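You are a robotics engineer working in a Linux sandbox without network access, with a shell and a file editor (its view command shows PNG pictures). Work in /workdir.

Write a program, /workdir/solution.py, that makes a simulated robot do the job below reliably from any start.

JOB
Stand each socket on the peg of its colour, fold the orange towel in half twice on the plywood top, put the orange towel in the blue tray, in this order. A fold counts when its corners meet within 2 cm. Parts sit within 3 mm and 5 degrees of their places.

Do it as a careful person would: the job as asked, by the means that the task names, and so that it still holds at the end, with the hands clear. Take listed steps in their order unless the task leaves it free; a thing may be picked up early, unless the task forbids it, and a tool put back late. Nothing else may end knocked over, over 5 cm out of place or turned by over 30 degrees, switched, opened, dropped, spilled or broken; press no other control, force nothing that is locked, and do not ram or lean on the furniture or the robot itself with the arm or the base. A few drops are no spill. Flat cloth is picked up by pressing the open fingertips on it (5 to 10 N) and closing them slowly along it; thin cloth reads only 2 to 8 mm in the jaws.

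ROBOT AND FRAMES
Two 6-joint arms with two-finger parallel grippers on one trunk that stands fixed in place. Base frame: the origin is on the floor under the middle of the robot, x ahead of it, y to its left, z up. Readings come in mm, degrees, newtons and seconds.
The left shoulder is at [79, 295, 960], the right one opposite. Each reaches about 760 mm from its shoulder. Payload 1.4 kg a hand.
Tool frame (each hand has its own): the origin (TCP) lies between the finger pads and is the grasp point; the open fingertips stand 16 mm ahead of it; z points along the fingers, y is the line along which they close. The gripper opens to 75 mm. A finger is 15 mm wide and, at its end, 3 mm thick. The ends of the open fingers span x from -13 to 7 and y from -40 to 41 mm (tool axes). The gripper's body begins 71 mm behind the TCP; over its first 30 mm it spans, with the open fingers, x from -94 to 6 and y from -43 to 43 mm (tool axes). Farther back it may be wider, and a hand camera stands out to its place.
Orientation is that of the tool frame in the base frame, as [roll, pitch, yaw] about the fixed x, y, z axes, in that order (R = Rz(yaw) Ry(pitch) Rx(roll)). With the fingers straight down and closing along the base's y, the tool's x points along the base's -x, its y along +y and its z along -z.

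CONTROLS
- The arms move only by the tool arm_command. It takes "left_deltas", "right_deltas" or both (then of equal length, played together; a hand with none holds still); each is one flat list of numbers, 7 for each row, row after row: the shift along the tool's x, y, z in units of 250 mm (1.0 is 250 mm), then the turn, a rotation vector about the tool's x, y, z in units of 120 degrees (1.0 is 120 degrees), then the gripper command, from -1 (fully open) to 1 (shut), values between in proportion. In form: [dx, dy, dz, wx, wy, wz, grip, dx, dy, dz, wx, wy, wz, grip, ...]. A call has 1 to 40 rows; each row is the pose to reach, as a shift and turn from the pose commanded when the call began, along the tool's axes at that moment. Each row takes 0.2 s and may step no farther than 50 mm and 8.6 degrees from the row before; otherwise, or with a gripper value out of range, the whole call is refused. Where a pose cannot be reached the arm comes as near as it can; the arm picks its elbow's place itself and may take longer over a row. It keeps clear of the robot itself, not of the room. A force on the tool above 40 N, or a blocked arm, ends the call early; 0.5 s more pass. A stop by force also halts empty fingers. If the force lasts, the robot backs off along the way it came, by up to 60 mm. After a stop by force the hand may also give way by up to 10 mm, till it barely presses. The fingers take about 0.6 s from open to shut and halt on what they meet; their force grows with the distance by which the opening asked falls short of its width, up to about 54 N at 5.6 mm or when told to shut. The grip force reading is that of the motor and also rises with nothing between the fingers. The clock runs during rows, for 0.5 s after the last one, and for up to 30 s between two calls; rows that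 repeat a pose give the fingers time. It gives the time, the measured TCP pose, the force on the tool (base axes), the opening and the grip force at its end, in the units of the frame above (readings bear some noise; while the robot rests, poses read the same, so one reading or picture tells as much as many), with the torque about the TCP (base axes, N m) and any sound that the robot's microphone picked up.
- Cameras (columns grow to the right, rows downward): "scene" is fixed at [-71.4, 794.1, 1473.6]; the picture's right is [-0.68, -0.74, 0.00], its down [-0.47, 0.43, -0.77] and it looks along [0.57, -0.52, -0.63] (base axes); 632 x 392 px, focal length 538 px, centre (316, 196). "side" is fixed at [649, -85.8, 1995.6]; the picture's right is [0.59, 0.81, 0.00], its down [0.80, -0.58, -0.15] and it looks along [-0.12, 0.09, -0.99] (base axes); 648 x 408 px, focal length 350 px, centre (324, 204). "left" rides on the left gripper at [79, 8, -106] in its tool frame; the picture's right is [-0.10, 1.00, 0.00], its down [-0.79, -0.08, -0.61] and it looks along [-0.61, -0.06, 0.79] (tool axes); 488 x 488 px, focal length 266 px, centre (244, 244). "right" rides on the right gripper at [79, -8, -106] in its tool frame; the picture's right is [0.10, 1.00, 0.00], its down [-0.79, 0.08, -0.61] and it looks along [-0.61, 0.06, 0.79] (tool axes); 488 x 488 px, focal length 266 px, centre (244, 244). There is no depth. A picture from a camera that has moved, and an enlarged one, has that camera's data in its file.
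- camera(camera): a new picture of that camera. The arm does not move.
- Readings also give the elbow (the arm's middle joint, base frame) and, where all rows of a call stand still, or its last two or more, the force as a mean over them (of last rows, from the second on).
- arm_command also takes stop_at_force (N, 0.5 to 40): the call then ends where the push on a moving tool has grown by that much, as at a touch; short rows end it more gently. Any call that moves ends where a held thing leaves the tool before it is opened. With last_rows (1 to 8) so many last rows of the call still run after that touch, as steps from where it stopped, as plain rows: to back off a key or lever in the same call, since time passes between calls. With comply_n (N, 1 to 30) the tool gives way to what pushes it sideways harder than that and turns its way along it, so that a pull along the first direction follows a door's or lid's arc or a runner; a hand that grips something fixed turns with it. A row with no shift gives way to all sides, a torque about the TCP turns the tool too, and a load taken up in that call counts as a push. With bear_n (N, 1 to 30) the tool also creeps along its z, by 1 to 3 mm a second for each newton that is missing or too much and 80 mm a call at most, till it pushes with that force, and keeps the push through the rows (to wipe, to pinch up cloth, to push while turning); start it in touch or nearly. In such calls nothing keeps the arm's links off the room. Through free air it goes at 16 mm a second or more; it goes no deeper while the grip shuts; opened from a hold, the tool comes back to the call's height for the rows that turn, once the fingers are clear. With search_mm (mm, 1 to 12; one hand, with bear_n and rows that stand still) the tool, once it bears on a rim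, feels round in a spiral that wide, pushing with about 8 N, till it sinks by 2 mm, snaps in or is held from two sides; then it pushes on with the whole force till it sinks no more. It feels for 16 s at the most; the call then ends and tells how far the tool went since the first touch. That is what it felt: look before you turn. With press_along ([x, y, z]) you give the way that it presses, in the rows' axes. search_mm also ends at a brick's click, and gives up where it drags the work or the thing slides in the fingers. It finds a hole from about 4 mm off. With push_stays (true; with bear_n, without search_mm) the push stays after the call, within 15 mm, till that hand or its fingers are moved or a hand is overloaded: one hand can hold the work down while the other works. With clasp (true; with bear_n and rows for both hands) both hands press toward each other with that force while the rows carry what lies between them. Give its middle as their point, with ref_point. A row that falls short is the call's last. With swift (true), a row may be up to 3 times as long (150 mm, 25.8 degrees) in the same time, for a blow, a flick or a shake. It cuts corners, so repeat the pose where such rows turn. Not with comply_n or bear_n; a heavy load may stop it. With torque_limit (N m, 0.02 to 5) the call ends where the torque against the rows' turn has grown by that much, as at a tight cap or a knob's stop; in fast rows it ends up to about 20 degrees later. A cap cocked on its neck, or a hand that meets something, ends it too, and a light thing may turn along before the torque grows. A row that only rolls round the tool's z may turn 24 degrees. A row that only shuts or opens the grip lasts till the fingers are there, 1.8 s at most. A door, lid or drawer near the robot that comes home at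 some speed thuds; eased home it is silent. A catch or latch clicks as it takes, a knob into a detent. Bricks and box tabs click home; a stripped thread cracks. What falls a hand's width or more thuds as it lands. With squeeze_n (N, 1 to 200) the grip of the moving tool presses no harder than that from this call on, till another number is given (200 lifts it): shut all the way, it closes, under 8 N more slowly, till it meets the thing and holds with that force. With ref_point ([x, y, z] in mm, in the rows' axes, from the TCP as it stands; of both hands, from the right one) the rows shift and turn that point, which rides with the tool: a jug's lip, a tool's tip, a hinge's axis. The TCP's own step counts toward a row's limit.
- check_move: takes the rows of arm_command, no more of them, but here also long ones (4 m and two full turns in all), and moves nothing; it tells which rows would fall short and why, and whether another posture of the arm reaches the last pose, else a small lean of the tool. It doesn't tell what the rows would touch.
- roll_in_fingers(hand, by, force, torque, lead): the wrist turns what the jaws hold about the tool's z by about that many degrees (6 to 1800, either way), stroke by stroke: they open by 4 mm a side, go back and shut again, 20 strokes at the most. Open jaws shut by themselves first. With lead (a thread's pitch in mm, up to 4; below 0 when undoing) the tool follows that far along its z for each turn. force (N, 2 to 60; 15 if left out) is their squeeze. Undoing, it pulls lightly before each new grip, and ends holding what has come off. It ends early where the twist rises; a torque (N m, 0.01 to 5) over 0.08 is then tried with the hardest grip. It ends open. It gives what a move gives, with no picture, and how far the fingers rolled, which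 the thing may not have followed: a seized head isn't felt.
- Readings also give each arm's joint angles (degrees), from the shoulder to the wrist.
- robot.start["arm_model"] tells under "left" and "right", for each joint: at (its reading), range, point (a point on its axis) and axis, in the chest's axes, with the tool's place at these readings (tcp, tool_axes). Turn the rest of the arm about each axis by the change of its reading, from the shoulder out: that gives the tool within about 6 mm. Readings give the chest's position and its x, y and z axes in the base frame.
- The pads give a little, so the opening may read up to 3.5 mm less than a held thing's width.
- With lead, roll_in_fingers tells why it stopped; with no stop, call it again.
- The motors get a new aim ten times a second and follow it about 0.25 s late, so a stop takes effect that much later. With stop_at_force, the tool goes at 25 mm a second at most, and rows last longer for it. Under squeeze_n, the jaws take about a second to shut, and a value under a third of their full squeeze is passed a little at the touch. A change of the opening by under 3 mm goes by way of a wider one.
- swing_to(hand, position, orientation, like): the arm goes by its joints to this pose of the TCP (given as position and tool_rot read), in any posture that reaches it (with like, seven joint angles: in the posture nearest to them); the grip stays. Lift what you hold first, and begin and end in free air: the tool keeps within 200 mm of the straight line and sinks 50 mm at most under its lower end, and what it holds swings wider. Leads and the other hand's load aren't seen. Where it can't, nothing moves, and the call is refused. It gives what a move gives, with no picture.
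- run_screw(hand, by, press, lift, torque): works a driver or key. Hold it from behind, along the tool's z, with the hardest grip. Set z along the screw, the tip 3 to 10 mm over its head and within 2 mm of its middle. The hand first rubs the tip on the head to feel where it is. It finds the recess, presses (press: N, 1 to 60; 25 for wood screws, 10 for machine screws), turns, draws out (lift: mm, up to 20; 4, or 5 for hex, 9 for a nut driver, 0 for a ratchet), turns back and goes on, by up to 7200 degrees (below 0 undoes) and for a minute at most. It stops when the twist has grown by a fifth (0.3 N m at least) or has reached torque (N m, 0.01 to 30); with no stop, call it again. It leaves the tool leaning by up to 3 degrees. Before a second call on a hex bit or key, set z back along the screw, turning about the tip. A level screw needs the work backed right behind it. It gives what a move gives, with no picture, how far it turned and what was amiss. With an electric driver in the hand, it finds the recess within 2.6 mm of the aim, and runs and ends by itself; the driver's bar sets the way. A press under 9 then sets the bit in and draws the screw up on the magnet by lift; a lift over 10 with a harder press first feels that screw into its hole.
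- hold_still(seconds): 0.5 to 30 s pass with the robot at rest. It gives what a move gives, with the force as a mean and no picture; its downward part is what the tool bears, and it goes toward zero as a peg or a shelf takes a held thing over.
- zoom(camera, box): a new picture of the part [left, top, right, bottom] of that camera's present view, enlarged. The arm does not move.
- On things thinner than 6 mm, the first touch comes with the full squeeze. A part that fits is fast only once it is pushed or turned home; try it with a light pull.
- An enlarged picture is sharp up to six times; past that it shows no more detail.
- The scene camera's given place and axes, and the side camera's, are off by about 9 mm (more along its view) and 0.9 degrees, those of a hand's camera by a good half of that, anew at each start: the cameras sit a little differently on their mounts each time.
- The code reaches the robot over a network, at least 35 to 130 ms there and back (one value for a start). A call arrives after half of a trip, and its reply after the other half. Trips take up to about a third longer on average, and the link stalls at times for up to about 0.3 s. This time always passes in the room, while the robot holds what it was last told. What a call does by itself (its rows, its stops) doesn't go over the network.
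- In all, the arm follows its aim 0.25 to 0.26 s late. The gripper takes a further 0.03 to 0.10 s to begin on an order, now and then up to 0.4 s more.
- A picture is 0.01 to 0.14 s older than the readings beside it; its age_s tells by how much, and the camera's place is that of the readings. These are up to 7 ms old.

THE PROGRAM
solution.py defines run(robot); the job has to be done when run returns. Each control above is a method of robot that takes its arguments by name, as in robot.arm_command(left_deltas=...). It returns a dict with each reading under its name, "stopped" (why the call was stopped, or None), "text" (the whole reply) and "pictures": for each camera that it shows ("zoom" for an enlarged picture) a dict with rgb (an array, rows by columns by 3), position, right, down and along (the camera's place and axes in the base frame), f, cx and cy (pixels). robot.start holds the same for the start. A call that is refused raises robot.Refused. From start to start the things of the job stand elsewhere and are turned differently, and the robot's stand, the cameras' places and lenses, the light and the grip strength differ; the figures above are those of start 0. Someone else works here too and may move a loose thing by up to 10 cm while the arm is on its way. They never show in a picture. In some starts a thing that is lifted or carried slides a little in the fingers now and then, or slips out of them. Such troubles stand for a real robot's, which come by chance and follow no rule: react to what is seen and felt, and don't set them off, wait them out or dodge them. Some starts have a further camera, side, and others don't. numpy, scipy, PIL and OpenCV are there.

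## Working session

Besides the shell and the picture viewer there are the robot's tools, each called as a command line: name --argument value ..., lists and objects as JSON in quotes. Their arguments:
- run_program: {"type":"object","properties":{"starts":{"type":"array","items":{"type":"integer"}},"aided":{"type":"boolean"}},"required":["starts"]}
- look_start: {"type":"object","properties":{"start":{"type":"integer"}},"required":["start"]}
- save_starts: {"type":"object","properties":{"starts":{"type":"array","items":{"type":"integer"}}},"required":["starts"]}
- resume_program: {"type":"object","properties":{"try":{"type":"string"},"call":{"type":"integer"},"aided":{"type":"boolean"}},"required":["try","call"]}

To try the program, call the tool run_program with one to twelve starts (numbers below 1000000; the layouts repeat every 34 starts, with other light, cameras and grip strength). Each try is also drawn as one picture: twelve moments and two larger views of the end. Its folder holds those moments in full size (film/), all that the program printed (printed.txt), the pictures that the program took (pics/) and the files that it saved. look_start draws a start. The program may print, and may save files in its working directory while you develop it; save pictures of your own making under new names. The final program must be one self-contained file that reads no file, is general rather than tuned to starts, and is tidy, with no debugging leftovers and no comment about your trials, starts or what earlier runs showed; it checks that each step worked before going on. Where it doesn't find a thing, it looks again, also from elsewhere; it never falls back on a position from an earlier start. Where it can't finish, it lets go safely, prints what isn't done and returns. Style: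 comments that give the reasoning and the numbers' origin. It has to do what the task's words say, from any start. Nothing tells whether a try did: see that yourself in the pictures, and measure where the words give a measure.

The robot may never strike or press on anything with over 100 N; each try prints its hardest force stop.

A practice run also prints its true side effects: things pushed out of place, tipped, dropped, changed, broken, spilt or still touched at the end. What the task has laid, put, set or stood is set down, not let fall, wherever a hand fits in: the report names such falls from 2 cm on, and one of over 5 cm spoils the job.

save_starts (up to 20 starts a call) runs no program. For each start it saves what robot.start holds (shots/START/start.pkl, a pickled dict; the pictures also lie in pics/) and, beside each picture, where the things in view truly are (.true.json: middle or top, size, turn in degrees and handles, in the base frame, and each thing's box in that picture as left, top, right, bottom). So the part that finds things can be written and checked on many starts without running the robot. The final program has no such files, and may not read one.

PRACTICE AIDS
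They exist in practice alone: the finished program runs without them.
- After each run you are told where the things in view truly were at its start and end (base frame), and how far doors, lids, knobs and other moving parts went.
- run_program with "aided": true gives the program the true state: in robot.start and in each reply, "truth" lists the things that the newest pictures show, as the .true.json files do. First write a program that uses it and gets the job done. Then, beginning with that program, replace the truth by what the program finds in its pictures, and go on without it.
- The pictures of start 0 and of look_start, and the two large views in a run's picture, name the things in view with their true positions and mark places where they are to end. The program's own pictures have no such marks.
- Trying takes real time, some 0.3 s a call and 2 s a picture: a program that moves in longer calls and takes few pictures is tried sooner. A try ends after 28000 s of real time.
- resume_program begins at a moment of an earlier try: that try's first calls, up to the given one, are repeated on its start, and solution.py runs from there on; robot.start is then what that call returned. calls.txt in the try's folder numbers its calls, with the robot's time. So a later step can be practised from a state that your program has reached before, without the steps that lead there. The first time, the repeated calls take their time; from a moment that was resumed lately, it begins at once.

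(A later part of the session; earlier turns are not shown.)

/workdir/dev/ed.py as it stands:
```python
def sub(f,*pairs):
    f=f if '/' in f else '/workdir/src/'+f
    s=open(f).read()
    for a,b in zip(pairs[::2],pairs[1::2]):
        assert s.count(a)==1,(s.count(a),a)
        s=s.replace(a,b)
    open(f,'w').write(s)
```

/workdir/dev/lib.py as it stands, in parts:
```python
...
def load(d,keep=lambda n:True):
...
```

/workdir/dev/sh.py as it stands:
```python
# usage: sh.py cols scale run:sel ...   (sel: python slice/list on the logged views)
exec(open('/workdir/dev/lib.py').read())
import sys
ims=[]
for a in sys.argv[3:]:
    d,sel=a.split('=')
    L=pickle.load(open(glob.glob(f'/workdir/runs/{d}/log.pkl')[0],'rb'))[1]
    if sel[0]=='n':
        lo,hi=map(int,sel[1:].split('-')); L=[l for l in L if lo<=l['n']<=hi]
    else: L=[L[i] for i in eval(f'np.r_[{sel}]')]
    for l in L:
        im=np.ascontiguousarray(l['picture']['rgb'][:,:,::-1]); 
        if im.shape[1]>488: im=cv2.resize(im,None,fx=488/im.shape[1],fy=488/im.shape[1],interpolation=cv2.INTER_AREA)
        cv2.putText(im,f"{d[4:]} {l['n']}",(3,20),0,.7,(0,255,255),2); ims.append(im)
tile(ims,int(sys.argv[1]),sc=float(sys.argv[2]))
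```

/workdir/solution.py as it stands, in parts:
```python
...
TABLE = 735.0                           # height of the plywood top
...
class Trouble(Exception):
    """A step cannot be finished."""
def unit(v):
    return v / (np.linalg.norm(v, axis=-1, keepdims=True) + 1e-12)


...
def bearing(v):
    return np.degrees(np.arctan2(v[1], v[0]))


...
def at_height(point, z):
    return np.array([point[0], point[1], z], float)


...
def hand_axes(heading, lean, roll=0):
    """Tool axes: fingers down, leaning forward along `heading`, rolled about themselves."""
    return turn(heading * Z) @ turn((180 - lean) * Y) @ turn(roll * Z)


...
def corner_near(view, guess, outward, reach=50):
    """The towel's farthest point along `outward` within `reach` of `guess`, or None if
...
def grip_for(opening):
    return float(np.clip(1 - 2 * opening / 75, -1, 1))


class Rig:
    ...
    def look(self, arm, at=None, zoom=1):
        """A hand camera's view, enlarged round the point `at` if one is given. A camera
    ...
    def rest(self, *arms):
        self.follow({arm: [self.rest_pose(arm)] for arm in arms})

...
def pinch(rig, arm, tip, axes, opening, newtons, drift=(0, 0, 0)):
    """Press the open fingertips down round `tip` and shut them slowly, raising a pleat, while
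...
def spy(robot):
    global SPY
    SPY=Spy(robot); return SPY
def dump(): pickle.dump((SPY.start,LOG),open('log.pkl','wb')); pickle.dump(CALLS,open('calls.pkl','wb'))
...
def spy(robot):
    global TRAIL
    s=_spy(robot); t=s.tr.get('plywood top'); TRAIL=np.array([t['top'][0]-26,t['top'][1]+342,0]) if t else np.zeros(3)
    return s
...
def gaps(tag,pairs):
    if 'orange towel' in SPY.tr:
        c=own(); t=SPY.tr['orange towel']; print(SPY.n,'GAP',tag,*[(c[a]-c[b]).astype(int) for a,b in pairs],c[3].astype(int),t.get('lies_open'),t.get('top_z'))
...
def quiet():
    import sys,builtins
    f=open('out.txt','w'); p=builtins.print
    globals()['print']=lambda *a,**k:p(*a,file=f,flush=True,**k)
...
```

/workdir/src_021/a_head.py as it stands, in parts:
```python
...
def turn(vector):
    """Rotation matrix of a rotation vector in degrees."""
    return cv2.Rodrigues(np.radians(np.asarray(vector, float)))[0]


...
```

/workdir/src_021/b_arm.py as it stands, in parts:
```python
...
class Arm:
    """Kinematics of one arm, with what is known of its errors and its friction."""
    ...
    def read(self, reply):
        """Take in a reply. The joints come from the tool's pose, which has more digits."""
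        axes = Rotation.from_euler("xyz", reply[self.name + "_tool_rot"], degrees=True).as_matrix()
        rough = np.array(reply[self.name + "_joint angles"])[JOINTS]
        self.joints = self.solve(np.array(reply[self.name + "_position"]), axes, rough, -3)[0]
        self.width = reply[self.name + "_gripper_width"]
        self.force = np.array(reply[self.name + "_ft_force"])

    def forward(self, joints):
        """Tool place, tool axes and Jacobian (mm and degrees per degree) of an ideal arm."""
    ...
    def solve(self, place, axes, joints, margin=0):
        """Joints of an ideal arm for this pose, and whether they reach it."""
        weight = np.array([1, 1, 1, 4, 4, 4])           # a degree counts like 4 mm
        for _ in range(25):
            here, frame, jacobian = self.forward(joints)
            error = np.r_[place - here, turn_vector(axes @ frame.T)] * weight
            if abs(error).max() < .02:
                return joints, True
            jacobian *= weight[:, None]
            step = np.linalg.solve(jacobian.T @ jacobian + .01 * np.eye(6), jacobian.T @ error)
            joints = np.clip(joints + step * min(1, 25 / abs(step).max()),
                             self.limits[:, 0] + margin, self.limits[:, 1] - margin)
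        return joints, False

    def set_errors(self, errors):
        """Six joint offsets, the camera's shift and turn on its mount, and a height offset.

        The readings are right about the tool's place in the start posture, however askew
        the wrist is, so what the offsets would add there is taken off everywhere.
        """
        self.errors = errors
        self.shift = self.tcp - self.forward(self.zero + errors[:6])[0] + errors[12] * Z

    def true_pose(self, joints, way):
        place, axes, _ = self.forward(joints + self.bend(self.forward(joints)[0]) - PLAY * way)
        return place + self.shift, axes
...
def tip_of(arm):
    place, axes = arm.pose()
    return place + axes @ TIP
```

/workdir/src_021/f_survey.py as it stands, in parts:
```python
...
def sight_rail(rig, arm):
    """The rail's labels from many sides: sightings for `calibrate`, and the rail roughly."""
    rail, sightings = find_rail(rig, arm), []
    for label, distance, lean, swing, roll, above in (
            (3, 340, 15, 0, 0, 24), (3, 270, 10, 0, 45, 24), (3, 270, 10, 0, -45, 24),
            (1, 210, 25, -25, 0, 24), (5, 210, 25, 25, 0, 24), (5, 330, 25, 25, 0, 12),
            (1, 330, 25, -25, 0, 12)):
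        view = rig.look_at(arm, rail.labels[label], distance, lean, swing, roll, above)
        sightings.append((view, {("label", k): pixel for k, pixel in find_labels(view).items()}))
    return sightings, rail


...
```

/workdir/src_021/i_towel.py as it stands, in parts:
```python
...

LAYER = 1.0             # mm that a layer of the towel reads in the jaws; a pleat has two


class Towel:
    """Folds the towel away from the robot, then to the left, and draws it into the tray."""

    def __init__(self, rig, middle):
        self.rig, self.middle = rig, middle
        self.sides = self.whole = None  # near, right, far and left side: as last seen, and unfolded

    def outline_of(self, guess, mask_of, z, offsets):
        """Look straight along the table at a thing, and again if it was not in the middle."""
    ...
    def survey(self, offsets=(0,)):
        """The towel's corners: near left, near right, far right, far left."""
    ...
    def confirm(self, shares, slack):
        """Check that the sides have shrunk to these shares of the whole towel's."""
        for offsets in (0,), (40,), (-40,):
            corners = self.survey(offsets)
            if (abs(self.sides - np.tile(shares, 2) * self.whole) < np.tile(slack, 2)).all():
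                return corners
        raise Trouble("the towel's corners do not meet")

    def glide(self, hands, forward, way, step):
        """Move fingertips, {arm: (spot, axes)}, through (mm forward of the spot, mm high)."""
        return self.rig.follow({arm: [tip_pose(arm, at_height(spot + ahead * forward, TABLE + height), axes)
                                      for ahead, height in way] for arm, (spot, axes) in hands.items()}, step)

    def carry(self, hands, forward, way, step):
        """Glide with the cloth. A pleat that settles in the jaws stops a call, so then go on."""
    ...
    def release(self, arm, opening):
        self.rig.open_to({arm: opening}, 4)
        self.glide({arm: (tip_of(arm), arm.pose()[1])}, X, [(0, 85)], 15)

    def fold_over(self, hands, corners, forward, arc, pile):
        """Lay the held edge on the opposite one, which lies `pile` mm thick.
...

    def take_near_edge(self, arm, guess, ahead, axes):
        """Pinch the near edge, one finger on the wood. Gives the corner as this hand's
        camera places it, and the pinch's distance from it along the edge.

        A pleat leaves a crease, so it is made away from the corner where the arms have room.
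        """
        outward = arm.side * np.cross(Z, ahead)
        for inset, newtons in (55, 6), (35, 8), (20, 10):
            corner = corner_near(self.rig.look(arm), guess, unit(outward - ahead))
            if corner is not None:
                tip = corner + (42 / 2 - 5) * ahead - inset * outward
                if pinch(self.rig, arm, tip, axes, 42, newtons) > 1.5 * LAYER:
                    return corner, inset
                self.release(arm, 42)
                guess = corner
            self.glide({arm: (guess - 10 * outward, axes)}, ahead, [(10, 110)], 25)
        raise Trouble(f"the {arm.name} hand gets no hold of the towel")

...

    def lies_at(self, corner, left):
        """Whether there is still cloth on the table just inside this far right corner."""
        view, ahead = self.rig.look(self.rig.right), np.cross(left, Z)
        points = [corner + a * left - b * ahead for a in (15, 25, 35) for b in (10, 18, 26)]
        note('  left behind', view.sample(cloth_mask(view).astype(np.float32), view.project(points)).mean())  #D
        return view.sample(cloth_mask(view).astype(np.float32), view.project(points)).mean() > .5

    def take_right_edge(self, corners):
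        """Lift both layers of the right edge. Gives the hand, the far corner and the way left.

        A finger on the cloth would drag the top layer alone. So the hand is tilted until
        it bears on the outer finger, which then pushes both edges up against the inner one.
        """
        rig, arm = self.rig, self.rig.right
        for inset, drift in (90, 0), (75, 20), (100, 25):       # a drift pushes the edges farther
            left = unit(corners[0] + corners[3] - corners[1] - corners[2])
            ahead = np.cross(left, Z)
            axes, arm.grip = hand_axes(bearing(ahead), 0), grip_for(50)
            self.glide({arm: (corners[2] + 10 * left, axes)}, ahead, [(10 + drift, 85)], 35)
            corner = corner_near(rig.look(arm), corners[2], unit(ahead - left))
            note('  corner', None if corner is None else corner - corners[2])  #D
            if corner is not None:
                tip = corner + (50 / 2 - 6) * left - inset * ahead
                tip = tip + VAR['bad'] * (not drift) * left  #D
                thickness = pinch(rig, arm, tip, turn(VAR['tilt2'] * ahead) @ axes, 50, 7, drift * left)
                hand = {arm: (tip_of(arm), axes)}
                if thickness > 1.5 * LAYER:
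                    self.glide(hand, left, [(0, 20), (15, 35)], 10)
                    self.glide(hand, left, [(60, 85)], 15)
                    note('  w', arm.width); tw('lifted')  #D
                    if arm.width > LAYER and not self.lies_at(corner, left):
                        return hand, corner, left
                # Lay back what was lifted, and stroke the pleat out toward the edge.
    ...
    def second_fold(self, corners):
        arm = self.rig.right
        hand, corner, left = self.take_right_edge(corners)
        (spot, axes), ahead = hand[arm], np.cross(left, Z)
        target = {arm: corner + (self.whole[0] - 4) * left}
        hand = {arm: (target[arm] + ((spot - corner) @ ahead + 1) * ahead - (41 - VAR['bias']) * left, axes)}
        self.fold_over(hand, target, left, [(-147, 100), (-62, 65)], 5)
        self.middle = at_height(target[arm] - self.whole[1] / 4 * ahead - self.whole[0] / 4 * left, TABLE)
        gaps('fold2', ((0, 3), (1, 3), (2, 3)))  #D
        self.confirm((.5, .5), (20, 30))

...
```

```bash
cd /workdir && cat > /tmp/q.py <<'E'
exec(open('/workdir/dev/lib.py').read())
rows=[]
for d in sorted(glob.glob('runs/01[78]_*')+glob.glob('runs/021_*')):
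    try: start,L=pickle.load(open(d+'/log.pkl','rb')); C=pickle.load(open(d+'/calls.pkl','rb'))
    except Exception: continue
    for name in('left','right'):
        a=Arm(start,name); E=[l for l in L if l['arm']==name]
        if not E: continue
        e=E[-1]['errors']; ncal=([l['n'] for l in E if l['errors'].any()]+[0])[0]
        for n,k,kw,r in C:
            if k!='arm_command': continue
            if name+'_deltas' in kw and (n<ncal):
                p,ax,_=a.forward(a.joints); j=a.joints; J=[]
                for i,row in enumerate(np.reshape(kw[name+'_deltas'],(-1,7))):
                    j=a.solve(p+ax@row[:3]*250,ax@turn(row[3:6]*120),j,-3)[0]; J.append(j)
                J=np.array(J); i=J[:,3].argmax()
                rows.append((J[i,3]+e[3],J[i,3],J[i,5],J[:,2].min(),int(d.split('start')[1]),n,a.side,bool(r['stopped'])))
            if n<ncal: a.read(r)
R=np.array(rows)
print(R[np.argsort(-R[:,0])[:15]]); print(R[np.argsort(R[:,3])[:15]])
E
python3 /tmp/q.py
```

```text
[[ 89.74  81.44  15.62  18.82 117.    17.     1.     1.  ]
 [ 87.53  78.49   6.55  29.71 151.    15.     1.     1.  ]
 [ 87.09  78.05  -0.19  32.8  151.    29.     1.     0.  ]
 [ 87.07  78.03   6.91  30.53 151.    40.     1.     1.  ]
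 [ 86.71  77.67 -37.86  97.24 151.     1.     1.     0.  ]
 [ 86.38  80.76  -1.68  51.98 157.   148.    -1.     0.  ]
 [ 86.17  80.56  48.48  71.23 157.     1.    -1.     0.  ]
 [ 85.84  76.8   -1.59  36.98 151.     4.     1.     0.  ]
 [ 85.64  82.65   9.43  91.07 146.     1.     1.     0.  ]
 [ 84.83  82.05  -2.07  68.65 156.   182.    -1.     0.  ]
 [ 84.82  81.17   1.15  59.77 140.   247.    -1.     0.  ]
 [ 84.51  78.9   -0.05  55.17 157.   150.    -1.     0.  ]
 [ 84.3   81.37 -46.57  95.17 112.     1.     1.     0.  ]
 [ 84.    75.71 -40.74  37.22 117.    13.     1.     0.  ]
 [ 83.92  84.11  35.52  37.72 152.   282.    -1.     0.  ]]
[[ 89.74  81.44  15.62  18.82 117.    17.     1.     1.  ]
 [ 77.65  80.65   1.49  28.56 137.    15.     1.     0.  ]
 [ 87.53  78.49   6.55  29.71 151.    15.     1.     1.  ]
 [ 87.07  78.03   6.91  30.53 151.    40.     1.     1.  ]
 [ 87.09  78.05  -0.19  32.8  151.    29.     1.     0.  ]
 [ 77.69  77.34 -40.31  35.29 138.    16.     1.     0.  ]
 [ 76.89  76.54 -36.64  35.94 138.    18.     1.     0.  ]
 [ 85.84  76.8   -1.59  36.98 151.     4.     1.     0.  ]
 [ 84.    75.71 -40.74  37.22 117.    13.     1.     0.  ]
 [ 69.63  60.59   7.16  37.6  151.    44.     1.     0.  ]
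 [ 83.92  84.11  35.52  37.72 152.   282.    -1.     0.  ]
 [ 71.7   67.11  18.    38.35 115.     6.     1.     0.  ]
 [ 71.79  63.49 -27.66  38.54 117.    21.     1.     0.  ]
 [ 82.68  84.06  44.66  38.86 139.   298.    -1.     0.  ]
 [ 76.73  67.69   0.35  39.3  151.    31.     1.     0.  ]]
```

```bash
cd /workdir && sed -i 's/if name+._deltas. in kw and (n<ncal)/if name+"_deltas" in kw and n>=ncal/; s/if n<ncal: a.read(r)/a.read(r)/; s/runs\/01\[78\]_/runs\/018_/' /tmp/q.py && time python3 /tmp/q.py
```

```text
[[ 91.61  88.97 -15.08  56.24 141.   244.     1.     0.  ]
 [ 90.91  88.26 -16.41  58.02 141.   167.     1.     0.  ]
 [ 90.47  89.58  -7.89  58.32 143.   229.     1.     0.  ]
 [ 90.38  89.48  -6.45  59.43 143.   153.     1.     0.  ]
 [ 89.05  88.88 -18.39  52.61 150.   271.     1.     0.  ]
 [ 88.41  88.25 -17.41  55.25 150.   268.     1.     0.  ]
 [ 88.04  87.14  -6.92  61.92 143.   226.     1.     0.  ]
 [ 87.63  82.01  37.48  51.38 157.   160.    -1.     0.  ]
 [ 87.56  84.91 -15.38  61.58 141.   164.     1.     0.  ]
 [ 87.09  84.45 -15.44  61.8  141.   241.     1.     0.  ]
 [ 87.07  86.18  -6.91  63.09 143.   150.     1.     0.  ]
 [ 86.58  86.41 -16.36  56.97 150.   272.     1.     0.  ]
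 [ 86.48  86.13  -2.79  50.06 138.   141.     1.     0.  ]
 [ 86.28  85.93  -2.76  51.04 138.   138.     1.     0.  ]
 [ 86.24  86.82 -27.76  45.09 142.   134.     1.     0.  ]]
[[  82.14   85.53 -100.93   25.11  140.    158.      1.      0.  ]
 [  80.45   81.04  -86.16   26.1   142.    170.      1.      0.  ]
 [  82.44   85.83  -99.92   26.5   140.    159.      1.      0.  ]
 [  80.35   80.94  -86.7    26.98  142.    145.      1.      0.  ]
 [  79.42   82.81  -96.74   28.78  140.    189.      1.      0.  ]
 [  78.27   78.86  -86.51   28.89  142.    146.      1.      0.  ]
 [  66.46   63.49  -19.12   30.12  144.    464.     -1.      0.  ]
 [  76.16   79.55 -100.32   30.74  140.    161.      1.      0.  ]
 [  55.28   58.28    0.6    31.43  137.     44.      1.      0.  ]
 [  56.7    53.73  -89.54   31.55  144.    466.     -1.      0.  ]
 [  58.05   55.08  -90.15   31.63  144.    468.     -1.      0.  ]
 [  77.26   77.85  -85.95   31.63  142.    166.      1.      0.  ]
 [  69.38   66.41  -33.55   31.72  144.    469.     -1.      0.  ]
 [  78.08   78.67  -85.83   31.75  142.    148.      1.      0.  ]
 [  54.63   51.66  -89.68   31.85  144.    467.     -1.      0.  ]]
real	0m20.911s
user	0m20.599s
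sys	0m0.499s
```

```bash
cd /workdir && python3 dev/sh.py 4 0.75 021_start158=n194-219 021_start157=n192-217; grep -h -A8 " corner " runs/021_start1{48,49,50,52,53,54,56,57}/out.txt | grep -E "touch|pinch|\[2|\[3|\[4.. row|lifted| w " | cut -c1-150
```

```text
206   touch [-1.5 -0.8 -0.2] 3.89 [2.3 0.9 9.4]
207   pinch right 4.6 [-2.5  0.2 -0.7]
209   w 4.3
210 lifted [[499, 143, 738], [485, -173, 831], [468, -184, 808], [501, 143, 736]] 837.0
218   touch [-0.1  0.7  0.8] 4.14 [-0.4  0.2  9.3]
219   pinch right 5.0 [-1.2  1.8  0.3]
221   w 4.8
222 lifted [[450, 43, 738], [429, -274, 826], [413, -282, 809], [453, 44, 736]] 837.0
225   far right 4.8 [2.  2.9 0. ]
406   touch [-1.8  0.1  0.5] 3.89 [-2.4  1.3  8.6]
407   pinch right 5.3 [-2.5  2.5  0. ]
409   w 5.3
410 lifted [[503, 87, 737], [472, -237, 823], [461, -238, 809], [501, 91, 736]] 839.0
320   touch [-2.  -0.8  0.9] 3.75 [-0.1  1.3  9.4]
321   pinch right 5.2 [-3.3 -0.3  0.7]
323   w 5.0
324 lifted [[480, 128, 744], [426, -181, 826], [412, -187, 813], [478, 132, 736]] 839.0
204   touch [-0.7 -0.7  0.8] 3.83 [ 1.8 -0.2  7.7]
205   pinch right 5.0 [-2.1 -0.6  0.8]
207   w 5.0
208 lifted [[495, 194, 737], [482, -125, 825], [467, -133, 810], [500, 192, 736]] 838.0
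276   touch [-0.9 -1.9  0.3] 3.75 [ 0.2  0.8 10.1]
277   pinch right 5.3 [-2.3 -1.  -0.1]
279   w 5.2
280 lifted [[447, 192, 738], [426, -136, 820], [422, -136, 808], [450, 192, 736]] 838.0
230   touch [-1.   0.3 -0.7] 3.85 [0.7 0.4 9.3]
231   pinch right 4.6 [-2.1  1.1 -0.9]
233   w 4.3
234 lifted [[449, 140, 738], [431, -178, 830], [414, -187, 809], [451, 139, 736]] 840.0
201   touch [-1.6 -1.8 -1.9] 3.76 [1.2 1.2 8. ]
202   pinch right 4.4 [-3.1 -0.3 -2.1]
204   w 4.4
205 lifted [[499, 192, 738], [485, -125, 826], [468, -135, 812], [500, 194, 736]] 839.0
208   far right 4.4 [2.  1.7 0. ]
```

View /workdir/view/a.png

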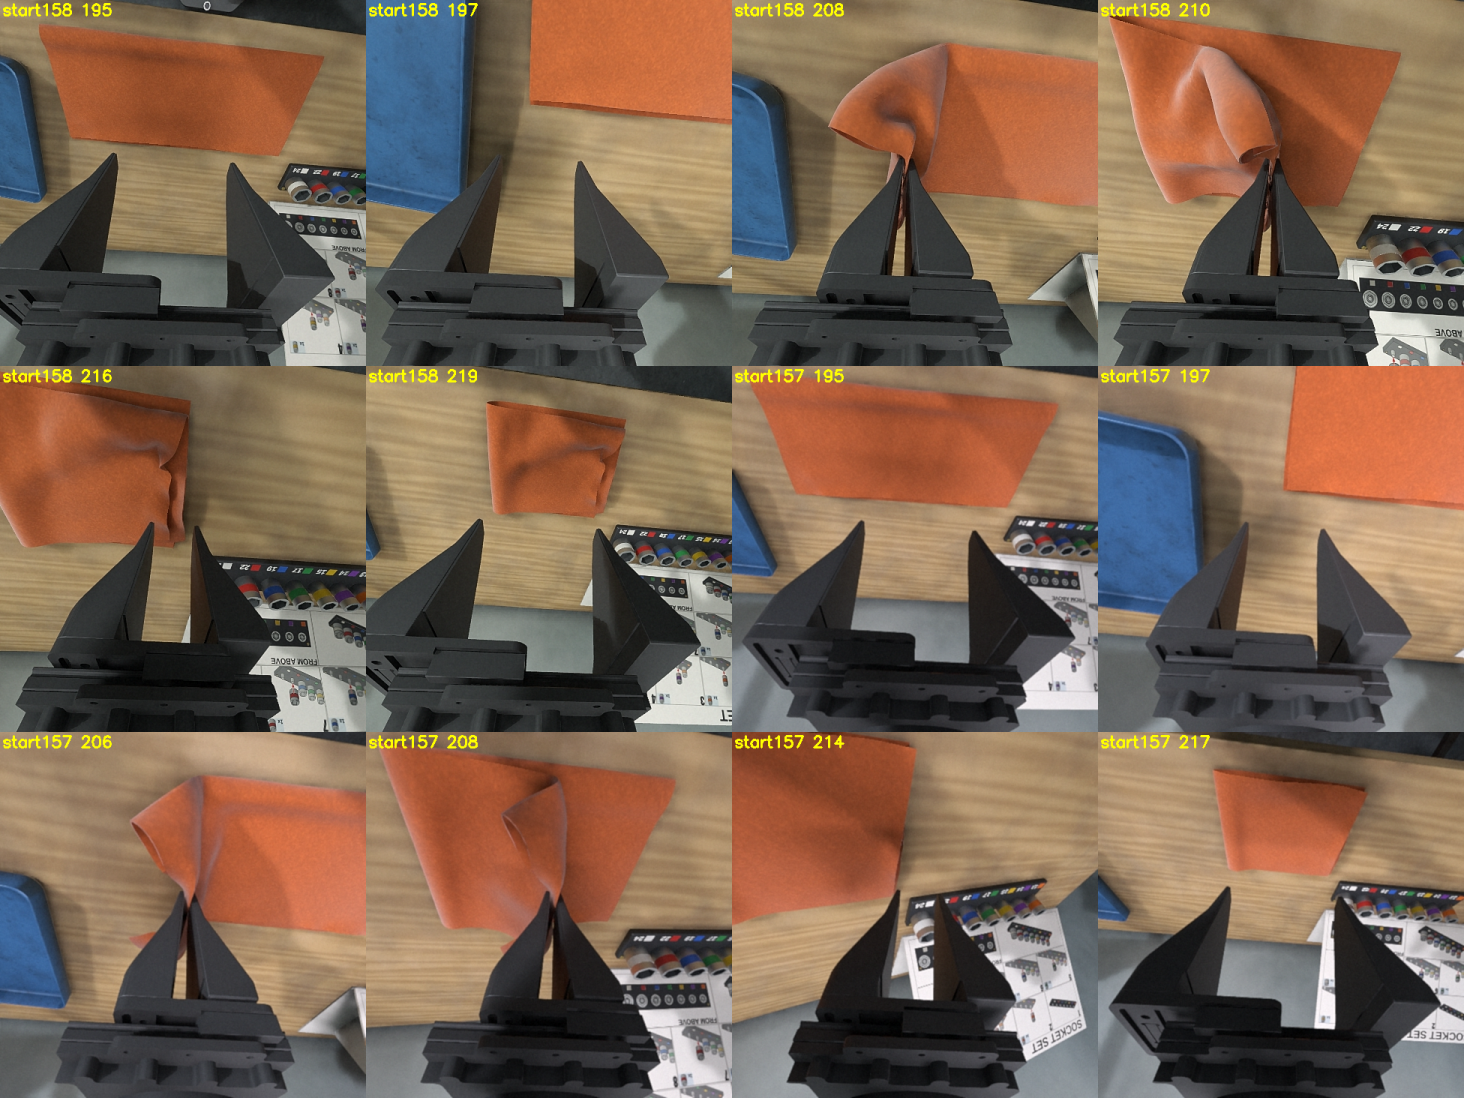

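```bash
cd /workdir && cat > dev/p2.py <<'E'
import glob,re,sys
for b in sys.argv[1:]:
  for d in sorted(glob.glob(f'runs/{b}_*')):
    try: L=open(d+'/out.txt').read().splitlines()
    except Exception: continue
    I=[i for i,l in enumerate(L) if 'GAP fold1' in l]
    if not I: continue
    i=I[-1]; f1=re.findall(r'\[.*?\]',L[i])[1]; seg=[]
    for l in L[i:]:
        seg.append(l)
        if 'pinch' in l: break
    t=[l for l in seg if 'touch' in l]; st=[re.search(r'row \d+',l).group() for l in seg if 'left the tool' in l]
    f2=[l for l in L[i:] if 'GAP fold2' in l]; miss=any('missed' in l for l in L[i:])
    var=re.search(r"'tilt2': ([\d.]+)",L[0])
    print(d[5:].replace('start',''),var and var.group(1),f1,t and ' '.join(t[0].split()[2:]),st,' '.join(seg[-1].split()[3:]),'M'*miss,f2 and ''.join(re.findall(r'\[.*?\]',f2[0])[1:3]))
E
python3 dev/p2.py 015 016 017 018 021 | sed 's/  */ /g'
```

```text
015_72 4 [-10 4 17] [-2.6 -0.8 -1. ] 3.85 [0. 1.1 9.2] [] 5.9 [-4.1 -1.3 -1.2] [14 7 0][16 -1 19]
015_87 7 [1 4 9] [ 0.3 -1.1 0.4] 6.68 [-1.6 -0.1 9.6] [] 8.3 [-2.6 -9.4 1. ] [-13 0 15][-19 -28 5]
015_88 4 [-262 13 14] [-1.5 -0.7 -2.3] 3.86 [3. 1. 9.8] [] 2.3 [-3.3 -1.2 -2.5] [ -47 -243 3][-21 -1 5]
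015_89 7 [-3 4 15] [-1.6 0.2 0.3] 6.47 [2.1 1.8 9.3] [] 2.1 [-9.5 -4.1 -1.2] [-89 -29 3][ 80 -107 0]
015_90 4 [ 3 5 10] [-4.2 0.7 3.2] 3.62 [1.3 0.3 8.4] [] 2.6 [-5.6 -1.5 2.6] [-25 -1 3][ 17 -206 6]
015_91 7 [-319 -13 0] [-3.3 -0. 3.5] 9.08 [-1.5 0. 8.2] [] 1.7 [ -3.2 -12.1 0.4] [-164 -228 2][-90 -56 1]
015_92 4 [-6 4 14] [-1.9 0.6 0.9] 3.99 [0.6 0.7 8. ] [] 6.7 [-3.2 2.2 0.5] [ 6 -1 1][ 8 -4 9]
015_93 7 [-255 18 1] [ 1.2 0.5 -0.8] 6.9 [1.2 0.7 8.9] [] 1.9 [-6. -4.4 -2.1] [-219 -356 1][ 27 -373 0]
015_94 4 [-62 3 2] [-3.3 1.8 0.1] 3.63 [3.6 0.6 8.6] [] 4.9 [-4.5 2.6 0. ] [-61 -2 11][-1 -6 2]
015_95 7 [-5 4 15] [ 1.2 -0.5 2.2] 6.92 [1.3 0.6 8.1] [] 4.2 [-1. -5.6 2.9] [-28 -84 2][ 75 -233 0]
015_96 4 [2 2 8] [-2.9 0.3 0.2] 3.41 [2. 0.5 8.4] [] 4.5 [-4.6 1.7 0. ] [-3 3 3][-6 -3 14]
015_97 7 [-318 -16 0] [0.3 1.7 1.4] 7.07 [0.5 0.3 6.9] [] 1.8 [-8.3 -3.1 2.4] [-205 -234 2][ 2 -29 3]
016_100 None [0 1 7] [-0.4 -0.9 0.6] 1.99 [0.6 0.8 8.9] [] 4.0 [-1.8 1.5 1.4] [-7 7 2][-7 1 14]
016_101 None [3 3 3] [-1.2 -1.2 -2.3] 2.12 [ 1.2 1.8 12.7] [] 5.0 [-4.2 1.9 -1.6] [-6 3 3][ -6 -11 7]
016_102 None [ 0 -1 7] [-0.9 0.1 -2. ] 3.17 [1.1 1.8 8.1] [] 5.2 [-2.5 1.6 -2. ] [-9 -8 3][ -9 -41 5]
016_103 None [-2 -1 4] [-1.2 -0.1 -2.3] 2.3 [-4.6 -0.8 11.4] [] 7.0 [-3.2 4.9 -1.6] [-5 5 2][-11 -1 13]
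016_104 None [1 2 7] [-0.8 0.9 -1.5] 2.01 [2.5 0.4 7.2] [] 4.5 [-2.3 3.1 -0.8] [-2 7 2][ 0 -7 7]
016_105 None [1 0 4] [-1.4 0.4 0.5] 2.1 [ 1.8 2. 12.6] [] 3.7 [-2.8 3.5 0.7] [-10 10 2][ -3 -10 5]
016_106 None [1 2 6] [-3. 0.3 -0.8] 3.1 [1.9 1.1 8.6] ['row 11'] 5.2 [-5.4 2.6 -1.2] [2 6 3][1 1 8]
016_107 None [1 1 3] [-1.5 0. -3. ] 2.56 [ 1. 0.2 11.5] ['row 13'] 4.5 [-4. -0.4 -3.3] [-8 -2 3][-8 -7 5]
016_108 None [-2 -1 9] [-0.3 1.9 0.2] 2.21 [-0.4 0.5 7.8] [] 4.6 [-1. 4.2 0.6] [-1 0 3][ 0 -7 5]
016_109 None [0 1 3] [-4. 0.7 -0.1] 2.15 [ 0.3 0.9 13.3] [] 4.2 [-5.1 2.8 0.4] [-6 0 3][ 1 -17 4]
016_98 None [0 1 7] [-4. 0.6 -0.4] 3.02 [-0.8 -0.3 8.4] [] 4.7 [-5.4 1.3 -0.5] [-4 3 2][-4 -3 11]
016_99 None [1 0 4] [-1.3 0.6 -0.6] 2.87 [ 1. 0. 13.3] [] 5.3 [-3.6 3.9 -0.2] [-10 5 2][ -3 -13 12]
017_110 None [1 2 3] [ 0.1 -0.3 -0.5] 3.11 [1.6 1.8 8.6] [] 4.5 [-1.9 0.9 -0.3] [-7 9 3][-1 -7 14]
017_111 None [1 1 4] [-2.3 -1.1 -0.4] 3.87 [-0.1 1. 9.1] [] 5.5 [-3.4 -0.4 -1. ] [3 3 3][2 0 5]
017_112 None [ 0 -2 4] [-2.2 -0.2 0.1] 3.1 [-0.4 0.1 6.5] [] 4.3 [-3.7 1.9 0.5] M [ 13 -13 3][ 6 -22 10]
017_113 None [1 1 4] [-4.6 -1.3 0.6] 3.58 [-0.6 0.6 4.7] [] 6.2 [-6.4 -1.2 0.5] [ 1 -3 3][ 1 -7 5]
017_114 None [0 1 4] [-1.9 0.3 0.8] 3.03 [-1.1 -0.2 8. ] [] 5.9 [-3.5 2.6 0.7] [-11 9 2][-3 -8 10]
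017_115 None [1 2 4] [-2.4 -1. 0.7] 4.32 [0.5 0.4 8.1] [] 4.3 [-3.7 -0.2 0.2] [ 7 -6 2][ 7 -12 6]
017_116 None [1 2 4] [-2.1 -0.6 1.8] 3.39 [0.1 1. 6. ] [] 5.5 [-3.1 0.7 1.7] [-1 -4 3][-1 -7 6]
017_117 None [2 2 3] [-3. -0.9 1.5] 4.13 [1.8 1.4 7.9] [] 4.3 [-4.2 0.3 1.1] [ 1 -5 3][ 1 -8 5]
017_118 None [2 2 3] [-1. -0.5 2.2] 3.03 [-0.4 1. 7.9] ['row 11'] 4.0 [-2.3 2.1 2. ] [-3 0 3][-3 -5 10]
017_119 None [1 1 4] [-2.2 -0.2 1. ] 4.04 [ 1.2 -0.3 9. ] [] 4.4 [-4. -0. 0.3] [0 1 2][ 0 -4 5]
017_121 None [1 2 4] [-0.9 -0.2 -0.2] 3.28 [-0.1 1.2 5. ] [] 5.1 [-2.2 -1.1 -0.4] [ 3 -4 2][ 3 -8 5]
017_132 None [1 0 5] [-1.4 1.6 1.4] 4.19 [3.1 0.8 6.5] [] 4.2 [-2.8 1.9 0.8] [-1 -1 3][-1 -7 8]
018_136 None [1 3 4] [-2. -0.8 0.7] 4.21 [1.4 1. 9.1] [] 5.3 [-3.2 0. 0.2] [ 2 -5 3][ 2 -9 5]
018_137 None [2 2 4] [-1.5 -0.8 0.9] 3.52 [2.9 0.8 9.8] [] 4.2 [-2.8 -0.1 0.4] [-4 9 2][-2 2 8]
018_138 None [-2 -1 5] [-1.7 -0.5 -2.1] 4.05 [2. 1.3 8.1] [] 3.1 [-4.2 0.3 -2. ] M [-19 15 1][ -22 -168 11]
018_139 None [1 1 3] [-2. -0.5 1.3] 3.9 [1.3 0.2 9.9] [] 5.5 [-3.8 0. 0.7] [-2 5 2][-1 0 6]
018_140 None [0 1 3] [-1.3 -0.6 -0.7] 4.01 [1.6 0.8 8.4] ['row 13'] 5.7 [-3.4 -0.9 -1.3] [6 6 3][6 0 5]
018_141 None [1 2 4] [-5.5 -0.3 -0.9] 4.04 [1.7 1.3 9.1] [] 5.1 [-8.3 -0.1 -1.3] [-1 4 2][-2 -1 5]
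018_142 None [-1 1 4] [-1.3 -0.7 -0.6] 4.06 [ 1.1 -0.1 8.6] [] 3.0 [-3.1 0.2 -0.9] M []
018_143 None [ 1 -1 4] [-1.5 -0.2 0.5] 4.17 [-0.1 0. 8.8] [] 3.2 [-2.2 3. 0.3] M [-83 -55 3][ 13 -143 1]
018_144 None [1 1 4] [-1.5 -0.2 0.1] 4.2 [3.3 0.4 9. ] [] 4.6 [-3. -0.5 -0.8] [0 3 2][ 1 -2 6]
018_145 None [0 0 4] [-1.2 1. -0.1] 3.9 [-0.6 -0.1 8. ] [] 5.0 [-2.7 1.4 -0.6] [3 4 3][ 4 -2 5]
018_146 None [-42 -3 10] [] [] corners do not meet. Not done: the first fold, the second fold, the towel in the tray. []
018_147 None [-1 2 4] [-3.2 0. 1.9] 4.03 [-0.3 0.6 8.1] [] 5.0 [-4.8 -0.5 1.6] [9 2 2][11 2 11]
021_148 4.1 [-4 0 4] [-1.5 -0.8 -0.2] 3.89 [2.3 0.9 9.4] [] 4.6 [-2.5 0.2 -0.7] [-6 14 0][-3 8 6]
021_149 4.1 [-3 2 4] [-0.1 0.7 0.8] 4.14 [-0.4 0.2 9.3] [] 5.0 [-1.2 1.8 0.3] [-1 4 3][ 2 -3 5]
021_150 4.1 [-2 3 4] [-1.8 0.1 0.5] 3.89 [-2.4 1.3 8.6] [] 5.3 [-2.5 2.5 0. ] [-2 2 2][-1 -1 6]
021_151 4.1 [-4 0 3] [-1.6 -0.8 2.4] 3.94 [0.1 1. 8.6] [] 2.2 [-3.2 -3.7 0.8] M [-26 -25 40][ -1 -17 32]
021_152 4.1 [-2 2 3] [-2. -0.8 0.9] 3.75 [-0.1 1.3 9.4] [] 5.2 [-3.3 -0.3 0.7] [4 3 2][ 7 -5 5]
021_153 4.1 [-1 4 3] [-0.7 -0.7 0.8] 3.83 [ 1.8 -0.2 7.7] [] 5.0 [-2.1 -0.6 0.8] [-8 6 2][-5 0 5]
021_154 4.1 [-1 2 3] [-0.9 -1.9 0.3] 3.75 [ 0.2 0.8 10.1] [] 5.3 [-2.3 -1. -0.1] [-2 7 3][-1 3 5]
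021_155 4.1 [-4 1 3] [-2.5 0.6 1.7] 3.45 [0.1 0.1 9.7] [] 1.8 [-4.5 -5.1 0.5] M [-6 2 3][-1 -6 13]
021_156 4.1 [-4 0 5] [-1. 0.3 -0.7] 3.85 [0.7 0.4 9.3] [] 4.6 [-2.1 1.1 -0.9] [-7 9 2][-3 4 5]
021_157 4.1 [-2 4 3] [-1.6 -1.8 -1.9] 3.76 [1.2 1.2 8. ] [] 4.4 [-3.1 -0.3 -2.1] [-4 6 2][-2 2 5]
021_158 4.1 [-5 -1 4] [-2.5 0.3 2.5] 3.87 [0.4 0.3 9.4] ['row 12'] 3.5 [-4.5 1.4 2.1] [-13 13 1][-17 -7 6]
021_159 4.1 [-2 2 5] [-0.2 0.3 2.5] 3.92 [ 0. -0.3 8.4] [] 2.0 [-1.7 -5.5 0.9] M [-4 4 2][-3 -2 8]
```

```bash
cd /workdir && cat > /tmp/e.py <<'E'
exec(open('/workdir/dev/ed.py').read())
sub('b_arm.py',
'''        self.shift = self.tcp - self.forward(self.zero + errors[:6])[0] + errors[12] * Z
''','''        self.shift = self.tcp - self.forward(self.zero + errors[:6])[0] + errors[12] * Z
        # A wrist that is bent farther than it reads, or may be, has that much less way to go.
        self.top = self.limits[:, 1] - np.eye(6)[3] * (max(errors[3] - 3, 0) if errors.any() else 6)
''',
'''self.limits[:, 0] + margin, self.limits[:, 1] - margin)
        return within''','''self.limits[:, 0] + margin, self.top - margin)
        return within''')
sub('f_survey.py',
'''    for label, distance, lean, swing, roll, above in (
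            (3, 340, 15, 0, 0, 24), (3, 270, 10, 0, 45, 24), (3, 270, 10, 0, -45, 24),
            (1, 210, 25, -25, 0, 24), (5, 210, 25, 25, 0, 24), (5, 330, 25, 25, 0, 12),
            (1, 330, 25, -25, 0, 12)):''',
'''    # The two rolled views are kept apart: rolling from one to the other would stretch the arm.
    for label, distance, lean, swing, roll, above in (
            (3, 340, 15, 0, 0, 24), (3, 270, 10, 0, 45, 24), (1, 210, 25, -25, 0, 24),
            (5, 210, 25, 25, 0, 24), (3, 270, 10, 0, -45, 24), (5, 330, 25, 25, 0, 12),
            (1, 330, 25, -25, 0, 12)):''')
s=open('/workdir/src/i_towel.py').read()
a=s.index('    def take_near_edge'); b=s.index('    def lies_at')
s=s[:a]+'''    def pinch_near_corner(self, arm, guess, ahead, axes):
        """Pinch the near edge, one finger on the wood. Gives the corner as this hand's
        camera places it and the pinch's distance from it along the edge, or None.

        A pleat leaves a crease, so it is made away from the corner where the arms have room.
        """
        outward = arm.side * np.cross(Z, ahead)
        for inset, newtons in (55, 6), (35, 8), (20, 10):
            corner = corner_near(self.rig.look(arm), guess, unit(outward - ahead))
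            if corner is not None:
                tip = corner + (FIRST_SPAN / 2 - ON_WOOD) * ahead - inset * outward
                if pinch(self.rig, arm, tip, axes, FIRST_SPAN, newtons) > 1.5 * LAYER:
                    return corner, inset
                self.release(arm, FIRST_SPAN)
                guess = corner
            self.glide({arm: (guess - 10 * outward, axes)}, ahead, [(10, 110)], 25)
        return None

    def take_near_edge(self):
        """Lift the near edge in both hands. Gives the edge's least x, and for each hand how
        far off its camera saw the corner and how far from the corner it holds."""
        rig = self.rig
        for _ in range(3):
            corners = self.survey((70, -70))
            ahead = unit(corners[2] + corners[3] - corners[0] - corners[1])
            hands, holds = {}, {}
            for arm, corner in zip(rig.arms, corners):
                arm.grip = grip_for(FIRST_SPAN)
                hands[arm] = corner - 25 * arm.side * np.cross(Z, ahead), facing_in(arm, bearing(ahead))
            self.glide(hands, ahead, [(15, 75)], 35)
            for arm, guess in zip(rig.arms, corners):
                held = self.pinch_near_corner(arm, guess, ahead, hands[arm][1])
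                if not held:
                    break
                holds[arm] = held[0] - guess, held[1]
            else:
                self.carry({arm: (tip_of(arm), hands[arm][1]) for arm in hands}, ahead, [(0, 20)], 10)
                return corners[:, 0].min(), holds
            for arm in holds:           # the towel may have been moved, so begin anew
                self.release(arm, FIRST_SPAN)
            rig.rest(rig.left)
        raise Trouble("the hands get no hold of the towel")

    def first_fold(self):
        rig = self.rig
        near, holds = self.take_near_edge()
        self.whole = self.sides
        # Drawing the towel in smooths it, squares it to the table and brings it within reach.
        far = np.array([max(near + 150, 445), self.middle[1] + 5, TABLE + 1])
        hands, far_corners = {}, {}
        for arm, (camera_off, inset) in holds.items():
            far_corners[arm] = far + camera_off + arm.side * (self.whole[0] / 2 + 1) * Y
            # The top layer goes 3 mm to the left: where it overhangs the right edge, the
            # next pinch would catch little of the layer below.
            lay = [ON_WOOD + 1 - FIRST_SPAN, 3 - (inset - 2) * arm.side, 0]
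            hands[arm] = far_corners[arm] + lay, facing_in(arm, 0)
        self.carry(hands, X, [(-180, 135)], 15)
        self.fold_over(hands, far_corners, X, [(-121, 125), (-39, 60)], 0)
        rig.rest(rig.left)
        self.middle = at_height(sum(far_corners.values()) / 2 - self.whole[1] / 4 * X, TABLE)
        gaps('fold1', ((0, 3), (1, 2)))  #D
        return self.confirm((1, .5), (35, 16))

'''+s[b:]
open('/workdir/src/i_towel.py','w').write(s)
sub('i_towel.py',
'''a pleat has two

''','''a pleat has two
FIRST_SPAN = 42         # the fingers' opening for pinching up one layer,
SECOND_SPAN = 50        # and two, which need more cloth to buckle
ON_WOOD = 5             # how far outside the edge the outer finger is set: twice the aim's error


def facing_in(arm, heading):
    """Tool axes for the first fold: closing along `heading`, the wrists leaning apart."""
    return hand_axes(heading - 90 * arm.side, 10)

''',
'''hand_axes(bearing(ahead), 0), grip_for(50)''','''hand_axes(bearing(ahead), 0), grip_for(SECOND_SPAN)''',
'''corner + (50 / 2 - 6) * left''','''corner + (SECOND_SPAN / 2 - ON_WOOD - 1) * left''',
'''                tip = tip + VAR['bad'] * (not drift) * left  #D
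''','',
'''turn(VAR['tilt2'] * ahead) @ axes, 50, 7''','''turn(4 * ahead) @ axes, SECOND_SPAN, 7''',
'''So the hand is tilted until
        it bears on the outer finger, which then pushes both edges up against the inner one.''',
'''So the hand is tilted by
        4 degrees, the two layers' height over its span. It then bears on the outer finger,
        which pushes both edges up against the inner one.''',
'''        target = {arm: corner + (self.whole[0] - 4) * left}
        hand = {arm: (target[arm] + ((spot - corner) @ ahead + 1) * ahead - (41 - VAR['bias']) * left, axes)}
''','''        target = {arm: corner + (self.whole[0] - 4) * left}
        # The pleat unrolls by 32 mm; the rest of the span went into pushing the edges inward.
        hand = {arm: (target[arm] + ((spot - corner) @ ahead + 2) * ahead - 32 * left, axes)}
''')
E
python3 /tmp/e.py && cat > dev/e17.py <<'E'
_run=run
def run(robot):
    s=spy(robot); quiet(); print(0,{})
    try: _run(s)
    finally: dump()
E
cat > dev/final.sh <<'E'
#!/bin/bash
cd /workdir; cat src/[a-y]_*.py | grep -v '#D$' > solution.py; python3 -m py_compile solution.py; grep -nE "VAR|note\(|gaps\(|tw\(|SPY|#D|open\(" solution.py; wc solution.py; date
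E
bash dev/mk.sh e17.py; cat dev/mockall.sh; bash dev/mockall.sh 15 30 25
```

```text
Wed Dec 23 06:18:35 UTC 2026
#!/bin/bash
cd /workdir; echo $@ | tr ' ' '\n' | OMP_NUM_THREADS=1 OPENBLAS_NUM_THREADS=1 xargs -P2 -I{} sh -c 'python3 dev/mock.py {} > /tmp/m{}.txt 2>&1; echo {} $(grep -c unreachable /tmp/m{}.txt) $(grep "check\|Trouble:\|Error\|^the\|inside" /tmp/m{}.txt | cut -c1-60)'
15 0 125 check {0, 1, 2, 3, 4, 5, 6} 214 inside [444.4 264.4 267.1 447.1] 240 inside [-42.3 -39.2 -43.9 -39.5]
30 0 126 check {0, 1, 2, 3, 4, 5, 6} 215 inside [498.6 323.7 287.6 463.4] 241 inside [-25. -35.2 -26.2 -38.2]
25 0 125 check {0, 1, 2, 3, 4, 5, 6} 214 inside [385.7 204.8 221.2 402.2] 240 inside [-43.6 -33.1 -46. -33.1]
```

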